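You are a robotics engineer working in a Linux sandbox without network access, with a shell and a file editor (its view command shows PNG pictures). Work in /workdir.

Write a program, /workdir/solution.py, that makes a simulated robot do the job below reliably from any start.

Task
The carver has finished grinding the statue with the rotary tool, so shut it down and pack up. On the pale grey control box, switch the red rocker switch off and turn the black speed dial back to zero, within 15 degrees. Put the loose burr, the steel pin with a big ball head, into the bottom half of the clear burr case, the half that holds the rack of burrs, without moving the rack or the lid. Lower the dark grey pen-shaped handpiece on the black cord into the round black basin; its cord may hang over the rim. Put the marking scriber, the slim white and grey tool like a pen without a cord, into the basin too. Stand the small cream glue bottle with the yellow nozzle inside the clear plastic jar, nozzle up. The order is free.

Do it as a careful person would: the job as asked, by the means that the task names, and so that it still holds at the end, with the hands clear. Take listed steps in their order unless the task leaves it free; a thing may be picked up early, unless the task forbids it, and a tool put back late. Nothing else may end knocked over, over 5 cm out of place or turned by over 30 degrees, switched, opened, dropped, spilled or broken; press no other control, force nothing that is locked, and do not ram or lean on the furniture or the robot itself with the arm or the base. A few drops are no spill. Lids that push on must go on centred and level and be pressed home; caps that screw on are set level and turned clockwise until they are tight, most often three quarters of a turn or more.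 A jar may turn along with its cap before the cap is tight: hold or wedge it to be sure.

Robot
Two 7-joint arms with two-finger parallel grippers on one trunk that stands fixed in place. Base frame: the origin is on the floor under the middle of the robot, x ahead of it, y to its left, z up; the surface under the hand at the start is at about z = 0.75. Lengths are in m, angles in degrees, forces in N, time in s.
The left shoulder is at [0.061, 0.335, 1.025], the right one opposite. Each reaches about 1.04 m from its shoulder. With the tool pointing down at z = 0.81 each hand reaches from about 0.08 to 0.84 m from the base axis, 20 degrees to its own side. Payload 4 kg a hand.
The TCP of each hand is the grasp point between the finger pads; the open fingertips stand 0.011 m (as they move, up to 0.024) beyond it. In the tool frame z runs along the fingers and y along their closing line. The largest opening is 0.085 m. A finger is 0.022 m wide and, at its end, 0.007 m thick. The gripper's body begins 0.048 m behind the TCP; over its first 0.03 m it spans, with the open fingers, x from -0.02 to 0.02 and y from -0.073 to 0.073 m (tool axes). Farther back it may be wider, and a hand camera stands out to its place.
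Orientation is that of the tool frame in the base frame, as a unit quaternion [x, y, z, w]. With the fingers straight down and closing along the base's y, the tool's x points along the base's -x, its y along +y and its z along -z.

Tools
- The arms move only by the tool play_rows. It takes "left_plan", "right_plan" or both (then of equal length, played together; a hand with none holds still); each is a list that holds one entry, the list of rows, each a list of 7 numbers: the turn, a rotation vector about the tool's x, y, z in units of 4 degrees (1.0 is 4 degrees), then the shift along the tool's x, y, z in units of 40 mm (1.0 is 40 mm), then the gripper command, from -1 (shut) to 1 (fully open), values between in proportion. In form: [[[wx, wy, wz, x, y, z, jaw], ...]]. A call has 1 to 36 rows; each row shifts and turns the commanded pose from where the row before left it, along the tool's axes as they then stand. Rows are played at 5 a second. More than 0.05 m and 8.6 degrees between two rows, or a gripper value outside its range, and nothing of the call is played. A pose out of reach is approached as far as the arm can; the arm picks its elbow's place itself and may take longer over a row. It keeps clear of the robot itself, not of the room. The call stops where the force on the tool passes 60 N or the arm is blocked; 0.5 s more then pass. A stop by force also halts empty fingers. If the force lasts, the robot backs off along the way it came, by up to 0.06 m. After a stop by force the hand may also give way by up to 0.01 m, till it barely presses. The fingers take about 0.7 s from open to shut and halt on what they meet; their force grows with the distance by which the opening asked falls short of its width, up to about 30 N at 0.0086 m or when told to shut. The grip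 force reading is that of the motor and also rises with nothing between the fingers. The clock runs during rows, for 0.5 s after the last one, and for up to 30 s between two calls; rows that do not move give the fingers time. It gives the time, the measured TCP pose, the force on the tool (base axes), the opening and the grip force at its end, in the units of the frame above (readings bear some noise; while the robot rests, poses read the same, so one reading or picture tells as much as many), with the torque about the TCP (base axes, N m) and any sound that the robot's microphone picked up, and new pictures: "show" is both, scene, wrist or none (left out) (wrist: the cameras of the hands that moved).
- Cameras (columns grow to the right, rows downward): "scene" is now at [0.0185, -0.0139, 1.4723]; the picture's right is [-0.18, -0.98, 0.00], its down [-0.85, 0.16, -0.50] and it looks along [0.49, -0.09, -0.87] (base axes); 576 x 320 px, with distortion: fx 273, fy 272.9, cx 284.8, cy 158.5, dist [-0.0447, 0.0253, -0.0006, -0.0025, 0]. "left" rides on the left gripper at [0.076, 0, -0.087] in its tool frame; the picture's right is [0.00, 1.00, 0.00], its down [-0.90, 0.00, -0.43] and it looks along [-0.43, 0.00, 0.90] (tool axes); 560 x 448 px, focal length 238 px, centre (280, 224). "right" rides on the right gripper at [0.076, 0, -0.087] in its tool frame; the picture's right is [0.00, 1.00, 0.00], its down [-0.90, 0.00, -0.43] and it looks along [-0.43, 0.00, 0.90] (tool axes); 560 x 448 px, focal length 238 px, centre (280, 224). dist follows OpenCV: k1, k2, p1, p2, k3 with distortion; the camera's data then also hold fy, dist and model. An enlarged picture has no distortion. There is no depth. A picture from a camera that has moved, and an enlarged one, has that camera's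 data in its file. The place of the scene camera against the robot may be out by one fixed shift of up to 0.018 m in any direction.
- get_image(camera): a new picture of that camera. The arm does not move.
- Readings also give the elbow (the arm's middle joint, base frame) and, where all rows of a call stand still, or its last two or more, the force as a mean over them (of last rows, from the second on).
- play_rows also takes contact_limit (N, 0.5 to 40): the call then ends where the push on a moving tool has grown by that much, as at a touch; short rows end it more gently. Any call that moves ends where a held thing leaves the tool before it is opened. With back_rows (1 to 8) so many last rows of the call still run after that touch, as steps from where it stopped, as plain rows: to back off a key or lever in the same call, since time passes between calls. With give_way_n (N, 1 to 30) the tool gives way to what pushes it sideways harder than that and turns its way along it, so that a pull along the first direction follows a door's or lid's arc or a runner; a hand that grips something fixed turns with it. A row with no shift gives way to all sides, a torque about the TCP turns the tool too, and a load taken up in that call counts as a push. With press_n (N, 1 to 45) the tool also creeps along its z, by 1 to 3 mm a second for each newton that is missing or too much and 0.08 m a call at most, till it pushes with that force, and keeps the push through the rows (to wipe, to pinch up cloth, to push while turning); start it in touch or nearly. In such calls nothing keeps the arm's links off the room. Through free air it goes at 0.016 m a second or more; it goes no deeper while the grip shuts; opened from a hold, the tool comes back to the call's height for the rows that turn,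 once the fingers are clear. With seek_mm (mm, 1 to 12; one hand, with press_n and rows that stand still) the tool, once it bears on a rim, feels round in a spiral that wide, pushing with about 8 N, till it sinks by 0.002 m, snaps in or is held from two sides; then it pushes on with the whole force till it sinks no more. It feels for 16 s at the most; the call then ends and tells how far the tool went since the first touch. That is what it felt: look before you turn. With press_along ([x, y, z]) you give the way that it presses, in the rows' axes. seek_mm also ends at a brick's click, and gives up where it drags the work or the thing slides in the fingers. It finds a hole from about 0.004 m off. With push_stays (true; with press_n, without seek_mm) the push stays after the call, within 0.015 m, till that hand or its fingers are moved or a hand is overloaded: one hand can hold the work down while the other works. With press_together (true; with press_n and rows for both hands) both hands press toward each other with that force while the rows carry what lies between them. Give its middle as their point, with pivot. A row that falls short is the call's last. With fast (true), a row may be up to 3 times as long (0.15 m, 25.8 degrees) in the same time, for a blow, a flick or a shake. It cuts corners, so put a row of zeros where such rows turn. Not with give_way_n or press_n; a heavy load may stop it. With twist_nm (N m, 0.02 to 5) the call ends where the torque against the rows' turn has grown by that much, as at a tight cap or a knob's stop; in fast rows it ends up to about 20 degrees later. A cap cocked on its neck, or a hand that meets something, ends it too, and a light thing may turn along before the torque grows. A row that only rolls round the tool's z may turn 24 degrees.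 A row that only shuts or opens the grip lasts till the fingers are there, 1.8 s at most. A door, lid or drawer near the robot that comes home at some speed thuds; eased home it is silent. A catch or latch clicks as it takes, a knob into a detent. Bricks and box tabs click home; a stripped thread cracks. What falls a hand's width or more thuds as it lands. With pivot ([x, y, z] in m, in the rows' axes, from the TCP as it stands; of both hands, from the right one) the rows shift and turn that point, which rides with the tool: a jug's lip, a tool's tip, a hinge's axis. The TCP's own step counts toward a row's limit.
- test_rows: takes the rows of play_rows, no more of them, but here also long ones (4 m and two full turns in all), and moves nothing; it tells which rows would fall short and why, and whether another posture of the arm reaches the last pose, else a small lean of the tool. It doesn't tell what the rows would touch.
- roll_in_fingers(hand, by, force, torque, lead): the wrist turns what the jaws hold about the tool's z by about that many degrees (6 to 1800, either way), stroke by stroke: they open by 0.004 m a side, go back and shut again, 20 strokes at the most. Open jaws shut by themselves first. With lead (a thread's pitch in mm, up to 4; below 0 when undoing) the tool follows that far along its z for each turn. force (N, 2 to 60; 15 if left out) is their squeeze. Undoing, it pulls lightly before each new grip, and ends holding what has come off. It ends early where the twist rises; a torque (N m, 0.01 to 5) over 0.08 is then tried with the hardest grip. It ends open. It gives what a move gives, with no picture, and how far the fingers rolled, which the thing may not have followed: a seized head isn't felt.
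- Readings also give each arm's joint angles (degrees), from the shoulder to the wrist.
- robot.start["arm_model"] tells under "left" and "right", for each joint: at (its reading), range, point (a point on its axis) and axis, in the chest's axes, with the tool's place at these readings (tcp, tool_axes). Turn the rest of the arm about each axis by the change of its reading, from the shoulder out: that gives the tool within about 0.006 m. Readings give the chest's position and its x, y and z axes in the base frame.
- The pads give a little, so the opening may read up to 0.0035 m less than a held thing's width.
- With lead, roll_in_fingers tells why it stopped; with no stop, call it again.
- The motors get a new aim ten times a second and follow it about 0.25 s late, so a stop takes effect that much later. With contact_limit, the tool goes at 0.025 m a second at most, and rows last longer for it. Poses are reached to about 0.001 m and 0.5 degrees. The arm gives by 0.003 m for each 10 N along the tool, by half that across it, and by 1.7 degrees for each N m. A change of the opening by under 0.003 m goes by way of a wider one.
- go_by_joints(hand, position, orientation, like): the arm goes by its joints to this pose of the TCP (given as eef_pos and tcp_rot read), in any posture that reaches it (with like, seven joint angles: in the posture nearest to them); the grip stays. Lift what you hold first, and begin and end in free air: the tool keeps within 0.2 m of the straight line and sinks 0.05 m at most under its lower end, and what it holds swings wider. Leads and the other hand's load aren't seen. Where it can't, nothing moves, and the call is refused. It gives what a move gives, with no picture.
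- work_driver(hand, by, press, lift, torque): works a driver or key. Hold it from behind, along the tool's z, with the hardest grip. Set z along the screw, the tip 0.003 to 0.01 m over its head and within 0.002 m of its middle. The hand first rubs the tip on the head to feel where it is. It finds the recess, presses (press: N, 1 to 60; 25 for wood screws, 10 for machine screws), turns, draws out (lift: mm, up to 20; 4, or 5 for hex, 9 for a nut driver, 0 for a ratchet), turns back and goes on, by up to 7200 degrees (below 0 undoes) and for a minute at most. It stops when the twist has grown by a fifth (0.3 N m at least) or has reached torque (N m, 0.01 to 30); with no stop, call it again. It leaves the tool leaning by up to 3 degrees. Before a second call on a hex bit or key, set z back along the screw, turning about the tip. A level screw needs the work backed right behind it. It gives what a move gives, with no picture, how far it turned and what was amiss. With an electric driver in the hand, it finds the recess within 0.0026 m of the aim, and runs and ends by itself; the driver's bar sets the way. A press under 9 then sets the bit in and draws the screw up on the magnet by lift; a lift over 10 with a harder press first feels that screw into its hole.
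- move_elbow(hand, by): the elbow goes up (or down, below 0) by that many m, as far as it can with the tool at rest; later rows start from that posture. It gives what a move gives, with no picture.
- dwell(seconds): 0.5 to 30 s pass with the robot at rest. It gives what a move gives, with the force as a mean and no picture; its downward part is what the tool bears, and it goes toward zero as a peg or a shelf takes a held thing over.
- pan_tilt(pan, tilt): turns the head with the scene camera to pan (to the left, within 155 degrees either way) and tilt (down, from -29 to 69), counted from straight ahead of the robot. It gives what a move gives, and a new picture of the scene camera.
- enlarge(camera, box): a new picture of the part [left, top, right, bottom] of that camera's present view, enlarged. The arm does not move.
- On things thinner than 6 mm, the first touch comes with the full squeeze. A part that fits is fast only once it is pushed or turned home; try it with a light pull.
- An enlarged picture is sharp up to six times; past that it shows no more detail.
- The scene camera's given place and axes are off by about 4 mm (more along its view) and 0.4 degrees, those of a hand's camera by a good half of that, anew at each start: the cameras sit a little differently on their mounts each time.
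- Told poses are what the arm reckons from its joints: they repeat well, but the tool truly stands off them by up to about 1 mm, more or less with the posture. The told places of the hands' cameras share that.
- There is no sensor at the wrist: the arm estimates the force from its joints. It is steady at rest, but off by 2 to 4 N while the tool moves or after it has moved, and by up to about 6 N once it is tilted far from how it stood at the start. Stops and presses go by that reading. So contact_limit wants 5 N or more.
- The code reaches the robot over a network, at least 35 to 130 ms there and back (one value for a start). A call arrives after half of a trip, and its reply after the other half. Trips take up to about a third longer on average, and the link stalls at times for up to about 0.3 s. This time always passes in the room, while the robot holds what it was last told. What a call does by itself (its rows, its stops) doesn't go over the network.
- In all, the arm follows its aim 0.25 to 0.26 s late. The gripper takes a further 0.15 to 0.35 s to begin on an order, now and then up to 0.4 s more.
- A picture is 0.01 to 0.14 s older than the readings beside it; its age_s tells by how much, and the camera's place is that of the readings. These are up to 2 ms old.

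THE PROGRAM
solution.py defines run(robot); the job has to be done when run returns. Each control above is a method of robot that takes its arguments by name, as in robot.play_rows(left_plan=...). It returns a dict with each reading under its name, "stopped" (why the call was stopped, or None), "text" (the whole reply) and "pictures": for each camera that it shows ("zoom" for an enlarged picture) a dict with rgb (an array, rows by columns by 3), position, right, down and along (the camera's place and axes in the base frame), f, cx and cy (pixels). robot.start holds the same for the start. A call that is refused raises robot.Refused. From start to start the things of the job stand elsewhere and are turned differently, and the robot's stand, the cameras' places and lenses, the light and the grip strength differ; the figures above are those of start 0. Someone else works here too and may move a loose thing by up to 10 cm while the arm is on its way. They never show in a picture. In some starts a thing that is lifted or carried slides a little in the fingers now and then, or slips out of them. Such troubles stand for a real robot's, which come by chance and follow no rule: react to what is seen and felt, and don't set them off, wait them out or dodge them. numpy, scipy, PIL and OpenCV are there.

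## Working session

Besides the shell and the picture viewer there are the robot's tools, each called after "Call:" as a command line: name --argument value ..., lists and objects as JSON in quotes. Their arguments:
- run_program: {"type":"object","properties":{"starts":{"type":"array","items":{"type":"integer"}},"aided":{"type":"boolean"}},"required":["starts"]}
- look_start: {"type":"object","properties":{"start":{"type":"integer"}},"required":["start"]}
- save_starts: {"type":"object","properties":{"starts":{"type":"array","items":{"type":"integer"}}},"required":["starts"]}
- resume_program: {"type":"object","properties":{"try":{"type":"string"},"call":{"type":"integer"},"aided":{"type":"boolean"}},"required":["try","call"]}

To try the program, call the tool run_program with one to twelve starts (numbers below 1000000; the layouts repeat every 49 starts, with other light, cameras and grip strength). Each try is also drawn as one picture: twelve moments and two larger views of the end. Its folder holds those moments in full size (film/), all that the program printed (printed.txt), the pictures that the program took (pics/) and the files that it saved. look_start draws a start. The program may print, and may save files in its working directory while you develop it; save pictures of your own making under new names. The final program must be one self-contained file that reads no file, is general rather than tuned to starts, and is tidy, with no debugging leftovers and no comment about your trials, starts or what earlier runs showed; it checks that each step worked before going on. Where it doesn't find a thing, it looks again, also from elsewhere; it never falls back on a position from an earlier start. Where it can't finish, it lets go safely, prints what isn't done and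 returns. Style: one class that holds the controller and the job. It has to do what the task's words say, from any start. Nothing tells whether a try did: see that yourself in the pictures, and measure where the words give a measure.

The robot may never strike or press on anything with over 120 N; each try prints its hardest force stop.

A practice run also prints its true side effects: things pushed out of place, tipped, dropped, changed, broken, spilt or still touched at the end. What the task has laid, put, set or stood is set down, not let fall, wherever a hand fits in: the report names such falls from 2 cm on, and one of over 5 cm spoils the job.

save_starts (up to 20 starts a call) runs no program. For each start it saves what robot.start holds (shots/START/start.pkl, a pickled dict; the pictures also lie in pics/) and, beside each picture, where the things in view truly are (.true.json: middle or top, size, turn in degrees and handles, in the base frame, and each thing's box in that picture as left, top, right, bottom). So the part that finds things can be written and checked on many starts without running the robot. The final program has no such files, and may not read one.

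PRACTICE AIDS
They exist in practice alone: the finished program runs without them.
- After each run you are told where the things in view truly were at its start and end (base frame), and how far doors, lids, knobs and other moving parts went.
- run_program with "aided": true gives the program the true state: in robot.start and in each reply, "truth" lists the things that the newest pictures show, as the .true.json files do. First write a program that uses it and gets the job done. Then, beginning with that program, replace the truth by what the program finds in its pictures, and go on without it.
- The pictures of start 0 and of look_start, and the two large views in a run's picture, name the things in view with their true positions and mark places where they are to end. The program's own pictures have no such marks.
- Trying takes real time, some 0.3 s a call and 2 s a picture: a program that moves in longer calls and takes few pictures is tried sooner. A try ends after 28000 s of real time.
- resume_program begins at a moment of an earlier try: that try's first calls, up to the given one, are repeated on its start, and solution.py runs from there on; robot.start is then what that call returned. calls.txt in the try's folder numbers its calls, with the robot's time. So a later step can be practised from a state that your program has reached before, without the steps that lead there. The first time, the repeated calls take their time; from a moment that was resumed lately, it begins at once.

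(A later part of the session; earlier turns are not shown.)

```bash
cd /workdir; cat src/00_head.py src/10_robot.py src/20_vision.py
```

```text
"""Shut down the carver's rotary tool and pack up the bench.

Things are found by matching small 3-D outlines against the hand cameras' pictures. Grasps and
set-downs are chosen from many candidates by the arm's reach and by the gripper's clearance.
Lengths are in m, angles in degrees. A pose is a pair (position, rotation matrix).
"""
import contextlib
import functools
import itertools

import cv2
import numpy as np
from scipy.spatial import cKDTree
from scipy.spatial.transform import Rotation

BENCH = 0.75
FLOOR = 0.004  # the height of a container's floor above the bench
NEAR_STRIP = (0.17, 0.46)  # the x range, clear of robot and statue, for the wrist of a steeply leaning tool
UP = np.array([0.0, 0.0, 1.0])
TOOL_DOWN = np.diag([-1.0, 1.0, -1.0])
SHOULDER = {"left": np.array([0.061, 0.335, 1.025]), "right": np.array([0.061, -0.335, 1.025])}
COLUMNS = np.array([[-0.08, 0.0, 1.0], *SHOULDER.values()])  # the head's post and the arms' upright bases
UPPER_ARM, FOREARM, WRIST_TO_TCP = 0.421, 0.315, 0.310
NEAREST, FARTHEST = 0.254, 0.722  # usable distances from the shoulder to the wrist
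CAMERA = np.array([0.076, 0.0, -0.087])
FULL_OPENING = 0.085


# ---------------------------------------------------------------- geometry

def unit(heading):
    angle = np.radians(heading)
    return np.stack([np.cos(angle), np.sin(angle), 0 * angle], -1)


def normalised(v):
    return v / (np.linalg.norm(v, axis=-1, keepdims=True) + 1e-12)


def wrapped(angle):
    return (angle + 180.0) % 360.0 - 180.0


def heading_of(v):
    return np.degrees(np.arctan2(v[..., 1], v[..., 0]))


def apart(a, b):
    """Distance over the bench, heights aside."""
    return np.linalg.norm(np.asarray(a)[..., :2] - np.asarray(b)[..., :2], axis=-1)


def turn(axes, *angles):
    """Rotation matrices for turns about the named axes, the last one applied first."""
    angles = np.broadcast_arrays(*angles)
    R = np.eye(3)
    for axis, angle in zip(axes, angles):
        vectors = np.radians(angle).reshape(-1, 1) * np.eye(3)["xyz".index(axis)]
        R = R @ Rotation.from_rotvec(vectors).as_matrix().reshape(*angle.shape, 3, 3)
    return R


def turn_between(a, b):
    return np.degrees(Rotation.from_matrix(a.T @ b).magnitude())


def rotated(R, v):
    return np.einsum("...ij,...j->...i", R, v)


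def compose(outer, inner):
    return outer[0] + rotated(outer[1], inner[0]), outer[1] @ inner[1]


def inverse(pose):
    back = np.swapaxes(pose[1], -1, -2)
    return -rotated(back, pose[0]), back


def grid(*values):
    """Every combination of the values, as one array for each argument."""
    return np.array(list(itertools.product(*values)), float).T


def leaning(yaw, lean=0.0, toward=0.0):
    """The tool pointing down and turned by yaw, its fingers leaning toward a heading."""
    return turn("zyz", toward, -np.asarray(lean), np.subtract(yaw, toward)) @ TOOL_DOWN


def yaw_and_lean(R):
    """The yaw of a tool and its lean as a rotation vector."""
    axis = np.cross(-UP, R[:, 2])
    lean = normalised(axis) * np.arctan2(np.linalg.norm(axis), -R[2, 2])
    upright = Rotation.from_rotvec(-lean).as_matrix() @ R @ TOOL_DOWN
    return heading_of(upright[:, 0]), lean


# ---------------------------------------------------------------- arm and gripper

def fingertips(opening):
    """How far the fingertips stand beyond the TCP."""
    return np.interp(opening, [0, 0.02, 0.04, 0.055, 0.07, 0.085],
                     [0.024, 0.0242, 0.0226, 0.0202, 0.0164, 0.011])


def gripper_sections(opening):
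    """The gripper's cross-sections from the tips back: z, half width in y, least x, greatest x."""
    tip, half = fingertips(opening), opening / 2
    elbow = 0.064 + 0.13 * opening
    return np.array([[tip, half + 0.0065, -0.011, 0.011],
                     [tip - 0.006, half + 0.013, -0.011, 0.011],
                     [tip - 0.046, half + 0.029, -0.0135, 0.0135],
                     [tip - 0.088, elbow, -0.02, 0.02],
                     [-0.083, elbow, -0.02, 0.02],
                     [-0.085, 0.046, -0.055, 0.097],
                     [-0.120, 0.046, -0.055, 0.097],
                     [-0.170, 0.046, -0.046, 0.080],
                     [-0.310, 0.046, -0.046, 0.046]])


def clearance(pose, opening, obstacles):
    """For each tool pose, the gripper's distance from the nearest of the obstacle points."""
    z, half, low, high = gripper_sections(opening)[::-1].T
    local = (obstacles[None] - pose[0][:, None]) @ pose[1]
    x, y, depth = local[..., 0], np.abs(local[..., 1]), local[..., 2]
    gaps = [0.9 * (y - np.interp(depth, z, half)), np.interp(depth, z, low) - x,
            x - np.interp(depth, z, high), depth - z[-1], z[0] - depth]
    return np.maximum.reduce(gaps).min(1)


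def lowest_point(R, opening, sections=slice(None)):
    """Height of the gripper's lowest corner above its TCP."""
    corners = [(x, side * half, z) for z, half, low, high in gripper_sections(opening)[sections]
               for x in (low, high) for side in (-1, 1)]
    return (R[..., 2, :] @ np.array(corners).T).min(-1)


def strain(hand, pose):
    """Cost of tool poses for the arm, elbow up: small when easy, 10 or more out of reach."""
    position, R = pose
    along = R[..., 2]
    wrist = position - WRIST_TO_TCP * along
    room = np.min([apart(part, column) for part in (wrist, position + R @ CAMERA) for column in COLUMNS], 0)
    reach = wrist - SHOULDER[hand]
    span = np.linalg.norm(reach, axis=-1)
    out = normalised(reach)
    hinge = normalised(np.cross(UP, out))
    foot = np.clip((span ** 2 + UPPER_ARM ** 2 - FOREARM ** 2) / (2 * span), 0, UPPER_ARM)
    rise = np.sqrt(UPPER_ARM ** 2 - foot ** 2)
    forearm = normalised(reach - foot[..., None] * out - rise[..., None] * np.cross(out, hinge))
    wrist_axis = normalised(np.cross(forearm, along))

    def angle(a, b):
        return np.degrees(np.arccos(np.clip((a * b).sum(-1), -1, 1)))

    def excess(value, scale):
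        return np.maximum(value / scale, 0) ** 2

    bend, twist, roll = angle(forearm, along), angle(wrist_axis, hinge), angle(-wrist_axis, R[..., 1])
    off_strip = np.abs(wrist[..., 0] - np.clip(wrist[..., 0], *NEAR_STRIP)) * (along[..., 2] > -0.8)
    out_of_reach = (span < NEAREST) | (span > FARTHEST) | (room < 0.135)
    return (10.0 * out_of_reach + excess(0.18 - room, 0.03) + excess(off_strip, 0.04)
            + excess(NEAREST + 0.02 - span, 0.04) + excess(span - FARTHEST + 0.02, 0.04)
            + excess(bend - 100, 6) + excess(22 - bend, 8) + excess(twist - 65, 25)
            + excess(roll - 110, 20) + 0.2 * excess(roll, 120))


def bearing_of_wrist(hand, pose):
    return heading_of(pose[0] - WRIST_TO_TCP * pose[1][:, 2] - SHOULDER[hand])


def within_reach(hand, position, R):
    """The position, raised or drawn in as far as the arm needs."""
    reach = position - WRIST_TO_TCP * R[:, 2] - SHOULDER[hand]
    level = np.hypot(*reach[:2])
    if np.linalg.norm(reach) < NEAREST:
        return position + (np.sqrt(NEAREST ** 2 - level ** 2) - reach[2]) * UP
    if np.linalg.norm(reach) > FARTHEST:
        return position - (level - np.sqrt(FARTHEST ** 2 - reach[2] ** 2)) * unit(heading_of(reach))
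    return position


def vantage(hand, point, distance, yaw, sight):
    """An easy tool pose near a yaw whose camera sees a point from a distance, along about `sight`."""
    yaws, lean, toward = grid(np.arange(0, 360, 15), [0, 10, 20, 30], np.arange(0, 360, 45))
    R = leaning(yaws, lean, toward)
    rays = R @ normalised(np.array([-0.12, 0, 1]))
    positions = point - distance * rays - R @ CAMERA
    costs = strain(hand, (positions, R)) + 25 * ((rays - sight) ** 2).sum(1) + (wrapped(yaws - yaw) / 120) ** 2
    best = np.argmin(costs + (lean / 16) ** 2)
    return positions[best], R[best]
# ---------------------------------------------------------------- pictures

def project(view, points):
    """Columns and rows at which points appear."""
    local = (points - view["position"]) @ np.array([view["right"], view["down"], view["along"]]).T
    scale = view["f"] / np.maximum(local[..., 2], 1e-3)
    return view["cx"] + local[..., 0] * scale, view["cy"] + local[..., 1] * scale


def pixel_size(view, point):
    return float((point - view["position"]) @ view["along"]) / view["f"]


def make_view(picture, tool=None, opening=0.0):
    """A picture with its colour measures, NaN where the gripper hides the bench, and a score for such places."""
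    view = dict(picture, unseen=0.3)
    r, g, b = cv2.GaussianBlur(picture["rgb"].astype(np.float32), (0, 0), 0.7).transpose(2, 0, 1)
    measures = {"pale": (g - r) / (r + g + 8), "yellow": (g - b) / (g + b + 8),
                "light": np.log(g + b + 16), "dark": -np.log(r + 8)}
    measures["red"] = -measures["pale"]
    hidden = np.zeros(r.shape, np.uint8)
    if tool is not None:
        sections = gripper_sections(opening)[:4]
        for side, part in itertools.product((-1, 1), (slice(0, 3), slice(2, 4))):
            corners = [(x, side * y, z) for z, half, low, high in sections[part] for x in (low, high)
                       for y in (half + 0.001, opening / 2 - 0.001 if z > -0.05 else -0.01)]
            outline = np.stack(project(view, tool[0] + np.array(corners) @ tool[1].T), -1)
            cv2.fillConvexPoly(hidden, cv2.convexHull(outline.astype(np.int32)), 1)
    for name, image in measures.items():
        view[name] = np.pad(np.where(hidden, np.nan, image), 1, constant_values=np.nan)
    return view


def sample(view, measure, points):
    image = view[measure]
    column, row = project(view, points)
    return image[np.clip(row + 1, 0, image.shape[0] - 1).astype(int),
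                 np.clip(column + 1, 0, image.shape[1] - 1).astype(int)]


# ---------------------------------------------------------------- outlines
# A shape is a list of clues in the thing's own frame. An edge clue says that a measure is greater
# by `contrast` inside a silhouette than outside it; an area clue, that it exceeds a level; a lone
# clue, that it is greater at some points than anywhere on a fence; a busy clue, that it keeps
# changing along a row of points.

def edge(measure, contrast, *runs):
    """Each run lists rows of: point, tangent, radius round the point, half extent about it."""
    return {"measure": measure, "contrast": contrast, "rows": np.vstack(runs)}


def area(measure, low, high, points):
    return {"measure": measure, "levels": (low, high), "rows": np.array(points, float)}


def lone(measure, contrast, points, fence):
    return {"measure": measure, "contrast": contrast, "rows": np.array(points + fence, float), "inside": len(points)}


def busy(measure, low, high, points):
    return {"measure": measure, "changes": (low, high), "rows": np.array(points, float)}


def line(start, end, count, radius=0.0, extent=(0, 0, 0)):
    """A straight edge that has the thing on its left, seen from above."""
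    start, end = np.array(start, float), np.array(end, float)
    radii = np.interp(np.linspace(0, 1, count), [0, 1], np.broadcast_to(radius, 2))
    return np.array([[*point, *normalised(end - start), r, *extent]
                     for point, r in zip(np.linspace(start, end, count), radii)])


def both_sides(run):
    return np.vstack([run, run * [1, 1, 1, -1, -1, -1, 1, 1, 1, 1]])


def tube(start, end, height, radius, count):
    """A round bar along x; the radius may be a pair, for its two ends."""
    return both_sides(line((start, 0, height), (end, 0, height), count, radius))


def ring(centre, radius, count, round_off=0.0, half_height=0.0):
    return np.array([[*(centre + (radius - round_off) * unit(a)), *unit(a + 90), round_off, 0, 0, half_height]
                     for a in np.linspace(0, 360, count, endpoint=False)])


def sides(corners, low, high, count):
    """The upright walls along a counter-clockwise path of corners."""
    path = np.array([(x, y, (low + high) / 2) for x, y in corners])
    return np.vstack([line(a + 0.12 * (b - a), b - 0.12 * (b - a), count, 0, (0, 0, (high - low) / 2))
                      for a, b in zip(path, path[1:])])


def box(x0, x1, y0, y1, low, high, count):
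    return sides([(x0, y0), (x1, y0), (x1, y1), (x0, y1), (x0, y0)], low, high, count)


def tube_end(x, height, half_width):
    """The flat end of a bar that lies along x, about the origin."""
    side = np.sign(x) * half_width
    return line((x, -side, height), (x, side, height), 3, 0, (0, 0, half_width))


def disc(centre, radius, count=8):
    return ring(np.array(centre, float), radius, count)[:, :3]


def agreement(view, clue, pose, gap):
    """How well a clue fits the picture at each pose, from 0 to 1."""
    position, R = pose[0][:, None].astype(np.float32), np.swapaxes(pose[1], 1, 2).astype(np.float32)
    rows = clue["rows"].astype(np.float32)
    points = position + rows[:, :3] @ R
    if "levels" in clue:
        low, high = clue["levels"]
        value = np.clip((sample(view, clue["measure"], points) - low) / (high - low), 0, 1)
    elif "changes" in clue:
        low, high = clue["changes"]
        value = np.clip((np.abs(np.diff(sample(view, clue["measure"], points))) - low) / (high - low), 0, 1)
    elif "inside" in clue:
        inside, fence = np.split(sample(view, clue["measure"], points), [clue["inside"]], 1)
        value = np.tanh(np.maximum(inside - fence.max(1, keepdims=True), 0) / clue["contrast"])
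    else:
        outward = normalised(np.cross(points - view["position"].astype(np.float32), rows[:, 3:6] @ R))
        extent, radius = rows[:, 7:] @ R, rows[:, 6:7]
        points = points + extent * np.sign((outward * extent).sum(-1, keepdims=True))
        inset = np.where((radius > 0) & (radius < 0.002), radius, gap)
        step = (sample(view, clue["measure"], points + (radius - inset) * outward)
                - sample(view, clue["measure"], points + (radius + gap) * outward))
        value = np.tanh(np.maximum(step, 0) / clue["contrast"])
    return np.nan_to_num(value, nan=view["unseen"]).mean(1)


def fit_scores(view, clues, pose, gap, least=0.0):
    """The geometric mean of all clues; a pose scores 0 as soon as one clue falls below `least`."""
    scores = np.zeros(len(pose[0]))
    for first in range(0, len(scores), 20000):
        alive = np.arange(first, min(first + 20000, len(scores)))
        product = np.ones(len(alive))
        for clue in clues:
            value = agreement(view, clue, (pose[0][alive], pose[1][alive]), gap)
            alive, product = alive[value >= least], (product * (value + 1e-3))[value >= least]
        scores[alive] = product ** (1 / len(clues))
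    return scores


def candidates(view, shape, centre, radius, count):
    """The few best rough poses of a shape within a radius of a place, at the height of that place."""
    step = shape["step"]
    offsets = np.arange(-radius, radius + step / 2, step)
    places = centre + np.stack([*np.meshgrid(offsets, offsets), np.zeros((len(offsets),) * 2)], -1).reshape(-1, 3)
    measure, level, height = shape["seed"]
    places = places[(apart(places, centre) <= radius) & (sample(view, measure, places + height * UP) > level)]
    gap = max(0.8 * step, 1.3 * pixel_size(view, centre))
    found = []
    for heading in np.arange(0, 360, shape["turn"]):
        R = turn("z", heading)
        scores = fit_scores(view, shape["clues"], (places, np.broadcast_to(R, (len(places), 3, 3))), gap, 0.2)
        found += [(scores[i], places[i], R) for i in np.argsort(-scores)[:30] if scores[i] > 0.35]
    best = []
    for _, place, R in sorted(found, key=lambda entry: -entry[0]):
        if len(best) < count and all(apart(place, other[0]) > 0.012 for other in best):
            best.append((place, R))
    return best


def refine(view, shape, pose, slack=0.004):
    """The best pose near a rough one, and its score."""
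    position, R = pose
    finest = max(0.0006, 1.2 * pixel_size(view, position))
    spread = np.arange(-3, 4) / 3
    while True:
        dx, dy, swing = grid(spread, spread, spread if shape["turn"] < 360 else [0])
        positions = position + slack * np.stack([dx, dy, 0 * dx], -1)
        turned = turn("z", swing * np.degrees(slack / shape["size"])) @ R
        best = np.argmax(fit_scores(view, shape["clues"], (positions, turned), max(0.5 * slack, finest)))
        position, R = positions[best], turned[best]
        slack /= 2
        if slack < 0.0004:
            score = fit_scores(view, shape["clues"], (position[None], R[None]), max(0.0015, 1.3 * finest))[0]
            return (position, R), score


def best_fit(view, shape, pose):
    """Refines a pose, end for end as well; gives the better result and its score."""
    flips = [0, 180] if shape["turn"] < 360 else [0]
    return max((refine(view, shape, (pose[0], turn("z", flip) @ pose[1])) for flip in flips), key=lambda fit: fit[1])


def is_near(shape, pose, other, reach):
    """Whether two poses of a shape agree within `reach` at its middle and twice that at its ends."""
    swing = np.radians(turn_between(pose[1], other[1])) * shape["size"] * (shape["turn"] < 360)
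    return apart(pose[0], other[0]) < reach and swing < 2 * reach


CAMERA_SHIFTS = grid(np.arange(-15, 16) * 0.0004, np.arange(-15, 16) * 0.0004, np.arange(-6, 7) * 0.0015).T


def fingertip_fit(view, tool, opening):
    """How well the empty fingertips match a picture for each of the camera's possible shifts."""
    tip, half, corner = fingertips(opening), opening / 2 + 0.0004, 0.0035
    x, z = 0.011 - corner, tip - corner
    ends = (line((x, half + 0.005, z), (x, half + 0.001, z), 4, corner),
            line((x, -half - 0.001, z), (x, -half - 0.005, z), 4, corner))
    pads = line((0.007, half, tip), (-0.007, half, tip), 4), line((-0.007, -half, tip), (0.007, -half, tip), 4)
    clues = [edge(measure, contrast, *part) for part in (ends, pads)
             for measure, contrast in (("dark", 0.8), ("pale", 0.2))]
    around = [(0.02, side * (half + y), tip) for side in (-1, 1) for y in (-0.006, 0, 0.006)]
    backdrop = agreement(view, area("red", 0.1, 0.25, around), (tool[0][None], tool[1][None]), 0)[0]
    shifts = CAMERA_SHIFTS @ np.array([view["right"], view["down"], view["along"]])
    poses = tool[0] - shifts, np.broadcast_to(tool[1], (len(shifts), 3, 3))
    return (backdrop * fit_scores(view, clues, poses, 0.0006)) ** 4


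def litter(view, pose, low, high, width):
    """The area that light things narrower than `width` cover within bounds on a container's floor."""
    step = width / 20
    x, y = np.meshgrid(*[np.arange(a - width, b + width, step) for a, b in zip(low, high)])
    floor = pose[0] + np.stack([x, y, FLOOR + width / 3 + 0 * x], -1) @ pose[1].T
    light = np.nan_to_num(sample(view, "light", floor)).astype(np.float32)
    ridges = cv2.morphologyEx(light, cv2.MORPH_TOPHAT, cv2.getStructuringElement(cv2.MORPH_ELLIPSE, (21, 21)))
    return (ridges[20:-20, 20:-20] > 0.35).sum() * step ** 2


def pointer_heading(view, box_pose):
    """Where the dial's white line points, in the control box's frame."""
    headings, dx, dy = grid(np.arange(0, 360, 2), *[np.linspace(-0.0015, 0.0015, 3)] * 2)
    centres = np.stack([dx, dy, DIAL_TOP + 0 * dx], -1)[:, None]
    spokes = centres + np.linspace(0.004, 0.013, 8)[:, None] * unit(headings)[:, None]
    light = np.nan_to_num(sample(view, "light", box_pose[0] + spokes @ box_pose[1].T)).mean(1)
    weights = np.maximum(light - 0.5 * (light.max() + np.median(light)), 0)
    return heading_of(weights @ unit(headings))


def display_is_dark(view, panel):
    """Whether the points of the control box's front panel are in view, with no green figures shining."""
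    green, light = sample(view, "pale", panel), sample(view, "light", panel)
    return np.isnan(light).mean() < 0.05 and np.mean((green > 0.2) & (light > np.nanmedian(light) + 0.7)) < 0.003
```

```bash
cd /workdir; cat src/30_shapes.py
```

```text
# ---------------------------------------------------------------- the things
# Each thing's frame stands on the surface under its middle, with x along its length. With its clues
# go its size (a radius), the search steps in place and in turn, a seed (a measure that exceeds a
# level at a height over its middle) and the mark that a match has to pass.

BOX_TOP = [(-0.089, -0.067), (0.0545, -0.067), (0.0545, 0.067), (-0.089, 0.067)]
ROCKER = np.array([-0.0605, 0.034, 0.089])  # the rocker's pivot, from the dial's axis
PANEL = grid([-0.092], np.arange(-0.055, 0.055, 0.001), np.arange(0.02, 0.075, 0.001)).T
DIAL_GRIP, DIAL_TOP, DIAL_ZERO = 0.104, 0.116, 135.0
CASE_WALLS = [(0.058, -0.0365), (0.058, 0.0365), (-0.058, 0.0365), (-0.058, -0.0365)]
LID_WALLS = [(-0.058, -0.039), (-0.058, -0.1127), (0.058, -0.1127), (0.058, -0.039)]
CASE_FLOOR = np.array([0.058, 0.037])  # half the length and half the width of the case's bottom half
LID = np.array([0.0, -0.076, 0.0])  # the open lid's middle
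BURR_SHANK = both_sides(line((-0.023, 0, 0.0016), (0.016, 0, 0.0032), 8, 0.0015))
HANDPIECE_OUTLINE = np.vstack([tube(-0.066, -0.024, 0.0135, 0.0133, 6), tube(-0.006, 0.014, 0.0135, 0.0133, 3),
                               tube(0.026, 0.068, 0.0135, (0.0112, 0.007), 6)])
HANDPIECE_SIDES = [HANDPIECE_OUTLINE[side * HANDPIECE_OUTLINE[:, 3] > 0] for side in (1, -1)]
HANDPIECE_SHOULDER = ring(np.array([-0.066, 0, 0.0135]), 0.0135, 36, 0.0134)[np.r_[13:16, 21:24]]

SHAPES = {
    "control box": dict(size=0.09, step=0.004, turn=4, seed=("pale", -0.2, 0.11), mark=0.68, clues=[
        edge("dark", 0.4, ring(0.1035 * UP, 0.018, 20, 0.003, 0.005)),
        edge("red", 0.25, box(-0.0738, -0.0475, 0.0247, 0.0433, 0.088, 0.092, 4)),
        edge("pale", 0.15, sides(BOX_TOP, 0.084, 0.084, 8))]),
    "burr": dict(size=0.03, step=0.002, turn=6, seed=("pale", -0.3, 0.0025), mark=0.89, clues=[
        edge("light", 0.45, BURR_SHANK),
        edge("pale", 0.1, BURR_SHANK),
        edge("pale", 0.1, ring(np.array([0.0225, 0, 0.0035]), 0.0035, 12, 0.0034)[np.r_[0:5, 8:12]]),
        edge("light", 0.3, tube_end(-0.026, 0.0015, 0.0005)),
        lone("light", 0.3, [(x, 0, 0.0025) for x in (-0.018, -0.008, 0.002, 0.012)],
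             [(x, y, 0.002) for x in (-0.032, 0.032) for y in np.linspace(-0.009, 0.009, 13)])]),
    "case": dict(size=0.09, step=0.004, turn=4, seed=("pale", -0.34, 0.004), mark=0.78, clues=[
        edge("light", 0.15, sides(CASE_WALLS, 0, 0.012, 10)),
        edge("light", 0.15, sides(LID_WALLS, 0, 0.009, 10)),
        busy("light", 0.03, 0.15, [(x, -0.004, 0.045) for x in np.linspace(-0.05, 0.05, 30)]),
        area("pale", -0.26, -0.16, [(x, -0.013, 0.018) for x in np.linspace(-0.045, 0.045, 10)])]),
    "handpiece": dict(size=0.09, step=0.004, turn=4, seed=("pale", -0.2, 0.0135), mark=0.65, clues=[
        *[edge("pale", 0.15, side) for side in HANDPIECE_SIDES],
        edge("dark", 0.3, HANDPIECE_OUTLINE),
        edge("pale", 0.15, line((-0.076, 0.012, 0.0135), (-0.076, 0.007, 0.0135), 3),
             line((-0.076, -0.007, 0.0135), (-0.076, -0.012, 0.0135), 3), tube_end(0.08, 0.0135, 0.001))]),
    "scriber": dict(size=0.085, step=0.003, turn=3, seed=("pale", -0.2, 0.008), mark=0.65, clues=[
        edge("light", 0.5, both_sides(line((-0.012, 0, 0.008), (0.056, 0, 0.0055), 8, 0.005))),
        edge("pale", 0.15, tube(-0.072, -0.03, 0.0095, 0.0095, 6)),
        edge("pale", 0.15, tube_end(-0.078, 0.0095, 0.005)),
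        edge("light", 0.3, line((-0.015, 0.003, 0.012), (-0.015, -0.003, 0.012), 3), tube_end(0.062, 0.0055, 0.003))]),
    "bottle": dict(size=0.05, step=0.002, turn=360, seed=("yellow", 0.25, 0.06), mark=0.6, clues=[
        area("pale", -0.26, -0.18, disc((0, 0, 0.06), 0.005)),
        edge("yellow", 0.2, ring(0.0565 * UP, 0.009, 24, 0, 0.0055)),
        edge("light", 0.3, ring(0.02 * UP, 0.0177, 24, 0, 0.019))]),
    "fallen bottle": dict(size=0.06, step=0.003, turn=6, seed=("yellow", 0.2, 0.0175), mark=0.6, clues=[
        edge("yellow", 0.2, tube(-0.003, 0.004, 0.0175, 0.009, 4), tube(0.014, 0.02, 0.0175, 0.0033, 3)),
        edge("light", 0.3, tube(-0.052, -0.024, 0.0175, 0.0175, 6)),
        edge("light", 0.3, tube_end(-0.0565, 0.0175, 0.01))]),
    "jar": dict(size=0.06, step=0.002, turn=360, seed=("pale", -0.4, 0.094), mark=0.62, clues=[
        edge("light", 0.25, ring(0.0935 * UP, 0.0396, 36, 0.0013)),
        edge("light", 0.2, both_sides(ring(0.0935 * UP, 0.0396, 36, 0.0013))[36:]),
        edge("pale", 0.06, ring(0.0935 * UP, 0.0396, 36, 0.0013))]),
    "basin": dict(size=0.12, step=0.005, turn=360, seed=("pale", -0.3, 0.072), mark=0.6, clues=[
        area("pale", -0.22, -0.14, disc((0, 0, 0.072), 0.09, 12)),
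        edge("dark", 0.4, ring(0.07 * UP, 0.1145, 48, 0, 0.002)),
        edge("pale", 0.12, ring(0.07 * UP, 0.1145, 48, 0, 0.002))]),
}
# For a last look from close by. Seen from so low down, the handpiece may lie against the bench's glare.
CLOSE_SHAPES = {**SHAPES, "handpiece": {
    **SHAPES["handpiece"], "clues": [edge("dark", 0.5, part) for part in (*HANDPIECE_SIDES, HANDPIECE_SHOULDER)]}}
CLOSE_MARK = 0.6
```

```bash
cd /workdir; cat src/40_plans.py; sed -n 1,200p src/50_job.py
```

```text
# ---------------------------------------------------------------- grasps and set-downs

def rail(start, end, count):
    return np.linspace(start, end, count)


def frame_edges(x, y0, y1, height):
    corners = [(-x, y0, height), (x, y0, height), (x, y1, height), (-x, y1, height)]
    return np.vstack([rail(a, b, 13) for a, b in zip(corners, corners[1:] + corners[:1])])


# Points on the top of each thing, of which the gripper keeps clear.
BULK = {
    "control box": np.vstack([frame_edges(0.07, -0.067, 0.067, 0.088) - [0.019, 0, 0], disc((0, 0, 0.116), 0.018)]),
    "burr": rail((-0.026, 0, 0.005), (0.026, 0, 0.007), 6),
    "case": np.vstack([frame_edges(0.056, -0.036, 0.034, 0.012), frame_edges(0.058, -0.112, -0.04, 0.01),
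                       *[rail((-0.057, y, z), (0.057, y, z), 13)
                         for y, z in ((0.008, 0.057), (-0.004, 0.057), (0.0, 0.035), (-0.017, 0.022))]]),
    "handpiece": np.vstack([rail((-0.09, y, 0.022), (0.07, y, 0.022), 12) for y in (-0.01, 0.01)]),
    "scriber": np.vstack([rail((-0.078, y, 0.015), (0.07, y, 0.01), 12) for y in (-0.006, 0.006)]),
    "bottle": np.vstack([disc((0, 0, 0.04), 0.0175), rail((0, 0, 0.06), (0, 0, 0.098), 3)]),
    "fallen bottle": np.vstack([rail((-0.056, y, 0.03), (0.04, 0, 0.02), 7) for y in (-0.015, 0.015)]),
    "jar": np.vstack([disc((0, 0, height), 0.045, 28) for height in (0.05, 0.094)]),
    "basin": np.vstack([disc((0, 0, z), radius, 48) for z, radius in ((0.072, 0.115), (0.072, 0.102), (0.035, 0.096))]),
}


def grip(pitches, lengthwise, openings, widths, yaws=(0, 180), rolls=(0,), sideways=(0,),
         height=0.0, depth=0.0, gap=0.0, touch=0.0, run_in=0.0, price=0.0, dear_pitch=25):
    """One way to hold a thing: tool poses in its frame, with costs.

    The pads meet it at `height`, `depth` behind their tips, and stay `gap` over the bench, or feel for the
    bench by up to `touch` further. With the poses go the fingers' openings before the pick and after the
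    set-down, the widths that a good hold reads, and how far the tool runs along its axis to set down."""
    yaw, pitch, roll, x, y = grid(yaws, pitches, rolls, lengthwise, sideways)
    R = turn("x", roll) @ leaning(yaw, pitch, yaw)
    positions = np.stack([x, y, height + 0 * x], -1) - (fingertips(openings[0]) - depth) * R[:, :, 2]
    positions[:, 2] = np.maximum(positions[:, 2], gap - lowest_point(R, openings[0]))
    costs = price + (pitch / dear_pitch) ** 2 + (roll / 15) ** 2 + 60 * np.abs(x - lengthwise[0]) + 200 * np.abs(y)
    return {"grasps": (positions, R), "costs": costs, "opening": openings[0], "release": openings[1],
            "widths": widths, "touch": touch, "run_in": run_in}


def centred(grasp):
    """The grasp once the fingers have pushed the thing to their middle."""
    position, R = grasp
    return position - (position @ R[:, 1]) * R[:, 1], R


def rests_in_case(case, _):
    """Places for the burr on or just over the free floor, best away from the wall on which it might land.

    It is rolled so that the gripper leans off the rack."""
    x, y, lift, roll, tilt, flip = grid(
        [0, -0.014, 0.014], np.arange(0.008, 0.027, 0.002), np.arange(1, 7) * 0.003,
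        [0, 5, 10, 16, 25, 34, 42], [0, -10, 10, -17, 17, -23, 23, -29, 29], [0, 180])
    R = turn("xyz", -roll, tilt, flip)
    positions = np.stack([x, y, FLOOR + 0.0025 + lift], -1) - 0.0025 * R[:, :, 2]
    fits = 0.026 * np.abs(R[:, 2, 0]) < lift
    costs = 70 * lift + 8 * np.abs(x) + (np.maximum(y - 0.016, 0) / 0.007) ** 2 + (tilt / 30) ** 2 + (roll / 60) ** 2
    return *compose(case, (positions[fits], R[fits])), costs[fits]


def rests_in_basin(basin, cord_heading, side_steps, wanted_side, tilt):
    """Places for a long tool on the basin's floor, best with its rear end toward the cord."""
    swing, side = grid(np.arange(-180, 180, 12), side_steps)
    R = turn("zy", cord_heading + 180 + swing, tilt)
    positions = basin[0] + (FLOOR + 0.075 * np.sin(np.radians(tilt))) * UP + side[:, None] * R[:, :, 1]
    return positions, R, swing, 15 * np.abs(np.abs(side) - wanted_side)


def rests_for_scriber(basin, cord_heading):
    positions, R, swing, costs = rests_in_basin(basin, cord_heading, [-0.03, -0.02, 0.02, 0.03], 0.03, 0)
    return positions, R, costs + 2 * np.sin(np.radians(swing)) ** 2


def rests_for_handpiece(basin, cord_heading):
    positions, R, swing, costs = rests_in_basin(basin, cord_heading, [-0.02, -0.01, 0, 0.01, 0.02], 0, 10)
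    return positions, R, costs + (swing / 35) ** 2


def rests_in_jar(jar, _):
    yaw, distance, bearing = grid(np.arange(0, 360, 15), [0, 0.005, 0.01], np.arange(0, 360, 45))
    return jar[0] + FLOOR * UP + distance[:, None] * unit(bearing), turn("z", yaw), 60 * distance


def rests_on_bench(fallen, _):
    """Places near a fallen bottle for standing it up, or so nearly that it settles on its base.

    At a price it may be laid down again instead, pointing outward beside the left arm, where that is easy."""
    distance, bearing, yaw, rise = grid([0.02, 0.07, 0.12, 0.18], range(0, 360, 30), range(0, 360, 15), [90, 80, 72, 0])
    R = turn("zy", yaw, -rise)
    spots = fallen[0] + distance[:, None] * unit(bearing)
    positions = spots + 0.0565 * (rise > 0)[:, None] * R[:, :, 0]
    lying = 4.5 + (wrapped(yaw - 90) / 40) ** 2 + 10 * apart(spots, (0.33, 0.47))
    costs = 4 * distance + 30 * np.maximum(np.abs(spots[:, 0] - 0.36) - 0.08, 0)
    return positions, R, costs + np.where(rise > 0, ((90 - rise) / 16) ** 2, lying)


PITCHES = [0, -12, 12, -24, 24, -34, 34]
# For each thing: its container, its rests there and its grips; how high over the bench it is carried;
# how far short a set-down may end; the area that it covers at least; points along it.
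CHORES = {
    "burr": dict(
        target="case", rests=rests_in_case, carry=0.085, leeway=0.005, covers=0.00006,
        grips=[grip(yaws=[90, 270], pitches=[0], lengthwise=[0], sideways=[0, -0.004, 0.004, -0.008, 0.008],
                    gap=0.003, touch=0.006, run_in=0.08, openings=(0.066, 0.058), widths=(0.046, 0.056)),
               grip(pitches=PITCHES[:5], lengthwise=[-0.002, 0.005, -0.011, -0.018], sideways=[0, -0.003, 0.003],
                    touch=0.003, run_in=0.08, openings=(0.014, 0.007), widths=(0.0012, 0.0075), price=2)]),
    "scriber": dict(
        target="basin", rests=rests_for_scriber, carry=0.112, leeway=0.03, covers=0.0008,
        grips=[grip(pitches=PITCHES, lengthwise=[-0.032, -0.06, 0.01, 0.04], sideways=[0, -0.007, 0.007],
                    height=0.0095, depth=0.007, gap=0.003, openings=(0.045, 0.03), widths=(0.008, 0.023))],
        body=rail((-0.07, 0, 0.01), (0.06, 0, 0.01), 8)),
    "handpiece": dict(
        target="basin", rests=rests_for_handpiece, carry=0.112, leeway=0.03, covers=0.0008,
        grips=[grip(pitches=PITCHES, lengthwise=[-0.034, -0.058, 0.004, 0.035], sideways=[0, -0.007, 0.007],
                    height=0.0135, depth=0.008, gap=0.004, openings=(0.055, 0.042), widths=(0.017, 0.033))],
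        body=rail((-0.07, 0, 0.014), (0.06, 0, 0.014), 8)),
    "bottle": dict(
        target="jar", rests=rests_in_jar, carry=0.12, leeway=0.016,
        grips=[grip(yaws=range(0, 360, 15), pitches=[0, -9, 9, -18, 18, -27, 27], lengthwise=[0],
                    height=0.054, openings=(0.04, 0.026), widths=(0.015, 0.024))]),
    "fallen bottle": dict(
        target="fallen bottle", rests=rests_on_bench, carry=0.11, leeway=0.016,
        grips=[grip(pitches=range(-56, 57, 8), dear_pitch=70, rolls=[0, -15, 15, -30, 30], lengthwise=[0.001],
                    height=0.0175, depth=0.004, gap=0.003, openings=(0.034, 0.028), widths=(0.015, 0.024)),
               grip(pitches=range(-40, 41, 10), dear_pitch=70, rolls=[0, -15, 15], lengthwise=[-0.036, -0.048],
                    height=0.0175, depth=0.008, gap=0.003, openings=(0.05, 0.046), widths=(0.029, 0.04), price=3)],
        body=np.vstack([rail((-0.05, y, 0.0175), (0.13, y, 0.0175), 7) for y in (-0.025, 0.025)])),
}
# The part of a container's floor in which a thing is looked for, and the width that it stays under.
FLOORS = {"case": ((-0.05, -0.008), (0.05, 0.031), 0.0055), "basin": ((-0.062, -0.062), (0.062, 0.062), 0.037)}


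def crowding(pose, opening, obstacles, margin=0.005):
    """Cost of tool poses for coming near the obstacles."""
    if not len(obstacles):
        return np.zeros(len(pose[0]))
    return (np.maximum(margin - clearance(pose, opening, obstacles), 0) / 0.002) ** 2


def free_rests(job, rests, others):
    """The rests, made dearer where the thing itself would lie against other things."""
    positions, R, costs = rests
    if "body" not in job or not len(others):
        return rests
    body = positions[:, None] + job["body"] @ np.swapaxes(R, 1, 2)
    nearest = cKDTree(others[:, :2]).query(body[..., :2])[0].min(1)
    return positions, R, costs + (np.maximum(0.03 - nearest, 0) / 0.008) ** 2


def best_rest(hand, hold, grasp, rests, obstacles):
    """The cheapest tool pose for setting a thing down out of this grasp, and its cost."""
    positions, R = compose(rests[:2], centred(grasp))
    strains = [strain(hand, (positions - back * R[:, :, 2], R)) for back in {0.0, hold["run_in"]}]
    costs = rests[2] + np.max(strains, 0) + 100 * (R[:, 2, 2] > -0.53)
    floor = min(BENCH + FLOOR, rests[0][:, 2].min())
    costs += 10 * (positions[:, 2] + lowest_point(R, hold["release"]) < floor + 0.001)
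    order = np.argsort(costs)
    best = (np.inf, None)
    for batch in np.array_split(order, len(order) // 300 + 1):
        if costs[batch[0]] > best[0]:
            break
        total = costs[batch] + crowding((positions[batch], R[batch]), hold["release"], obstacles)
        if total.min() < best[0]:
            choice = batch[total.argmin()]
            best = total.min(), (positions[choice], R[choice])
    return best


def best_grasp(hand, hold, place, rests, obstacles, refused, bound):
    """The grasp (in the thing's frame) that is cheapest for both the pick and the set-down, and its cost."""
    positions, R = hold["grasps"]
    tools = compose(place, (positions, R))
    costs = hold["costs"] + strain(hand, tools) + crowding(tools, hold["opening"], obstacles)
    for position, turned in refused:
        costs += (np.linalg.norm(R - turned, axis=(1, 2)) < 0.5) * (2 + 2 * (apart(positions, position) < 0.003))
    best = (bound, None)
    for i in np.argsort(costs):
        if costs[i] > best[0]:
            break
        total = costs[i] + best_rest(hand, hold, (positions[i], R[i]), rests, obstacles)[0]
        if total < best[0]:
            best = total, (positions[i], R[i])
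    return best
# ---------------------------------------------------------------- the job

# Places from which to search the bench: hand, TCP, lean away from the robot. The first two of each
# hand take in most of it.
LOOKOUTS = [("right", (0.36, -0.25, 1.05), 0), ("right", (0.66, -0.28, 1.03), 25),
            ("left", (0.38, 0.28, 1.08), 0), ("left", (0.60, 0.22, 1.06), 10),
            ("right", (0.44, -0.42, 1.02), 0), ("left", (0.40, 0.06, 1.06), 0),
            ("left", (0.36, 0.50, 1.05), 0), ("right", (0.52, -0.12, 1.04), 10),
            ("right", (0.34, -0.55, 1.05), 0), ("left", (0.56, 0.36, 1.10), 0)]
FIRST_LOOKOUT = {"case": 0, "burr": 0, "control box": 1, "basin": 2, "jar": 2, "bottle": 2,
                 "fallen bottle": 2, "scriber": 3, "handpiece": 3}
PARKED = {"left": np.array([0.36, 0.50, 1.07]), "right": np.array([0.36, -0.56, 1.07])}
ELBOW_UP = [-35.0, 8.0, 0.0, 93.0, 0.0, 80.0, 35.0]  # about the joint angles of either parked arm
CRUISE = 0.155  # how high over the bench an empty hand travels
SKIM = 0.022  # how high a load is lifted at first, and how high the burr is carried where the way is free
ATTEMPTS = 10
TOO_DEAR = 20  # the cost from which a plan is given up
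OUT_OF_REACH = "out of reach"


class PackUp:
    """Drives the two arms through the job and checks each step. Mishaps raise RuntimeError."""

    def __init__(self, robot):
        self.robot = robot
        self.readings = dict(robot.start)
        self.opening = {hand: FULL_OPENING for hand in SHOULDER}
        self.finger_fit = {hand: -600 * (CAMERA_SHIFTS ** 2).sum(1) for hand in SHOULDER}
        self.loads = {}  # by hand: what it holds, the grip, the grasp, the width and the tool's pose at the pick
        self.places = {}
        self.last_seen = {name: LOOKOUTS[number][1] for name, number in FIRST_LOOKOUT.items()}
        self.hints = {}  # by thing: a place that deserves a close look
        self.vain_searches = 0
        self.let_go = set()  # things that have left the fingers and may be in their containers
        self.trying = None  # the thing and the grasp of the pick that is under way
        self.refused = {name: [] for name in CHORES}  # grasps that have failed on a thing as it lies
        self.litter = {"case": 0.0, "basin": 0.0}
        self.presses = 0
        self.setting = 0.0

    # ------------------------------------------------------------ moving

    def pose(self, hand):
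        return (np.array(self.readings[hand + "_eef_pos"], float),
                Rotation.from_quat(self.readings[hand + "_tcp_rot"]).as_matrix())

    def width(self, hand):
        return self.readings[hand + "_grip_width"]

    def play(self, hand, poses, **options):
        """Leads the tool through the poses, one row each; tells why it didn't get to the last, if it didn't."""
        jaw = float(np.clip(2 * self.opening[hand] / FULL_OPENING - 1, -1, 1))
        for first in range(0, len(poses), 36):
            rows, (position, R) = [], self.pose(hand)
            for target, turned in poses[first:first + 36]:
                spin = np.degrees(Rotation.from_matrix(R.T @ turned).as_rotvec())
                rows.append([*map(float, spin / 4), *map(float, (target - position) @ R / 0.04), jaw])
                position, R = target, turned
            reply = self.robot.play_rows(**{hand + "_plan": [rows]}, **options)
            self.readings.update(reply)
            if reply["stopped"]:
                return reply["stopped"]
            if np.linalg.norm(self.pose(hand)[0] - position) > 0.01 or turn_between(self.pose(hand)[1], R) > 6:
                return OUT_OF_REACH
        return None

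    def path(self, hand, corners, step):
        """Poses along straight stretches, turning the way that keeps the last joint off its stop."""
        position, R = self.pose(hand)
        yaw, lean = yaw_and_lean(R)
        roll = self.readings[hand + "_joint angles"][6] * (1 if hand == "right" else -1)
        easy = bearing_of_wrist(hand, (position, R)) + 180 + roll
        yaw, poses = easy + wrapped(yaw - easy), []
        for target, turned in corners:
            target = within_reach(hand, target, turned)
            new_yaw, new_lean = yaw_and_lean(turned)
            easy = bearing_of_wrist(hand, (target, turned)) + 180
            near = abs(wrapped(new_yaw - yaw)) < 20
            new_yaw = yaw + wrapped(new_yaw - yaw) if near else easy + wrapped(new_yaw - easy)
            angle = np.hypot(new_yaw - yaw, np.degrees(np.linalg.norm(new_lean - lean)))
            count = int(np.ceil(max(np.linalg.norm(target - position) / step, angle / 7, 1e-6)))
            for part in np.arange(1, count + 1) / count:
                tilt = Rotation.from_rotvec(lean + part * (new_lean - lean)).as_matrix()
                R = tilt @ leaning(yaw + part * (new_yaw - yaw))
                place = within_reach(hand, position + part * (target - position), R)
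                before = poses[-1][0] if poses else self.pose(hand)[0]
                pieces = int(np.linalg.norm(place - before) / 0.048) + 1
                poses += [(before + (place - before) * k / pieces, R) for k in range(1, pieces + 1)]
            position, yaw, lean = target, new_yaw, new_lean
        return poses

    def move(self, hand, *corners, step=0.04, **options):
        """Moves along straight stretches; tells why it was stopped, if it was. Out of reach, it turns back."""
        start, poses = self.pose(hand), self.path(hand, corners, step)
        stopped = self.play(hand, poses + poses[-1:], **options)
        self.check_hold(hand)
        if stopped == OUT_OF_REACH:
            position, R = self.pose(hand)
            reached = np.argmin([np.linalg.norm(p - position) + turn_between(turned, R) / 300 for p, turned in poses])
            self.play(hand, self.path(hand, poses[:reached][::-1] + [start], step))
            raise RuntimeError(f"the {hand} arm can't get there")
        return stopped

    def shift(self, hand, offset, **options):
        position, R = self.pose(hand)
        return self.move(hand, (position + offset, R), **options)

    def safe_height(self, hand, R, carry=None):
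        """The TCP height at which a hand and its load pass over the things on the bench, or `carry` over it."""
        lowest = lowest_point(R, self.width(hand))
        if hand not in self.loads:
            return BENCH + CRUISE - lowest
        name, grasp = self.loads[hand]["name"], self.loads[hand]["grasp"]
        underside = (BULK[name] * [1, 1, 0] - grasp[0]) @ grasp[1] @ R.T
        return BENCH + (carry or CHORES[name]["carry"]) - min(lowest, underside[:, 2].min())

    def follow(self, hand, corners):
        if self.move(hand, *corners, step=0.025 if hand in self.loads else 0.04):
            raise RuntimeError(f"the {hand} arm was stopped on its way")

    def travel(self, hand, goal):
        """Goes to a pose over the top of the things on the bench."""
        here = self.pose(hand)
        height = max(self.safe_height(hand, R) for _, R in (here, goal))
        corners = [(np.append(position[:2], max(position[2], height)), R) for position, R in (here, goal)]
        if apart(here[0], goal[0]) < 0.03 and turn_between(here[1], goal[1]) < 20:
            corners = []
        self.follow(hand, corners + [goal])

    def low_way(self, hand, goal):
        """Corners of a way that keeps the load low by going round things: here, beside a pose, on its axis."""
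        load, here = self.loads[hand], self.pose(hand)
        obstacles = self.bulk(load["name"])
        tree = cKDTree(obstacles)
        along = goal[1][:, 2]
        options = []
        for carry, distance, bearing in itertools.product((SKIM, 0.045, 0.085), (0.05, 0.09, 0.14), range(0, 360, 15)):
            entry = goal[0] + (self.safe_height(hand, goal[1], carry) - goal[0][2]) * along / along[2]
            beside = entry + distance * unit(bearing)
            toward_edge = max(min(here[0][0], entry[0], 0.27) - beside[0], 0)
            cost = 60 * carry + 5 * (apart(here[0], beside) + distance) + 40 * toward_edge
            options.append((cost, carry, beside, entry))
        best = (np.inf, None)
        for cost, carry, beside, entry in sorted(options, key=lambda option: option[0]):
            if cost > best[0]:
                break
            raised = np.append(here[0][:2], self.safe_height(hand, here[1], carry))
            corners = [(raised, here[1]), (beside, goal[1]), (entry, goal[1])]
            poses = tuple(map(np.array, zip(*self.path(hand, corners, 0.01))))
            positions, R = compose(poses, inverse(load["grasp"]))
            body = positions[:, None] + BULK[load["name"]] @ np.swapaxes(R, 1, 2)
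            gap = np.minimum(tree.query(body)[0], body[..., 2] - BENCH).min()
            over_lid = apart(positions, compose(self.places["case"], (LID, np.eye(3)))[0]).min() < 0.06
            cost += (crowding(poses, self.width(hand), obstacles, 0.011).max() + strain(hand, poses).max()
                     + (max(0.011 - gap, 0) / 0.002) ** 2 + over_lid + 40 * (body[..., 2].max(0).min() - BENCH - carry))
            if cost < best[0]:
                best = cost, corners
        return best[1]

    def feel_toward(self, hand, goal, step, limit=6):
        """Creeps toward a pose until something resists twice over; tells how far short it ended."""
        short = np.inf
        for _ in range(4):
            stopped = self.move(hand, goal, step=step, contact_limit=limit)
            before, short = short, np.linalg.norm(self.pose(hand)[0] - goal[0])
            if not stopped or short < 0.002 or before - short < 0.002:
                break
        return short

    def set_opening(self, hand, opening):
        self.opening[hand] = opening
        self.play(hand, [self.pose(hand)] * 2)

    def check_hold(self, hand):
        load = self.loads.get(hand)
        if load and (self.width(hand) < 0.001 or abs(self.width(hand) - load["width"]) > 0.005):
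            raise RuntimeError(f"the {load['name']} has slipped")

    def park(self, hand):
        """Takes a hand out of the other's way and brings its elbow back up."""
        if apart(self.pose(hand)[0], PARKED[hand]) > 0.02:
            self.travel(hand, (PARKED[hand], leaning(180)))
            if abs(self.readings[hand + "_joint angles"][2]) > 45:
                with contextlib.suppress(self.robot.Refused):
                    self.readings.update(self.robot.go_by_joints(
                        hand=hand, position=PARKED[hand].tolist(), orientation=[1, 0, 0, 0], like=ELBOW_UP))

    def make_room(self, hand):
        self.park("left" if hand == "right" else "right")

    # ------------------------------------------------------------ seeing

    def view_of(self, hand, picture):
        """A picture with the camera's place corrected by where it has seen the fingertips."""
        shift = CAMERA_SHIFTS[np.argmax(self.finger_fit[hand])]
        position = picture["position"] + shift @ np.array([picture["right"], picture["down"], picture["along"]])
        return make_view({**picture, "position": position}, self.pose(hand), self.width(hand))

    def look(self, hand):
        """A new view from a hand's camera; empty fingers in it help to place the camera."""
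```

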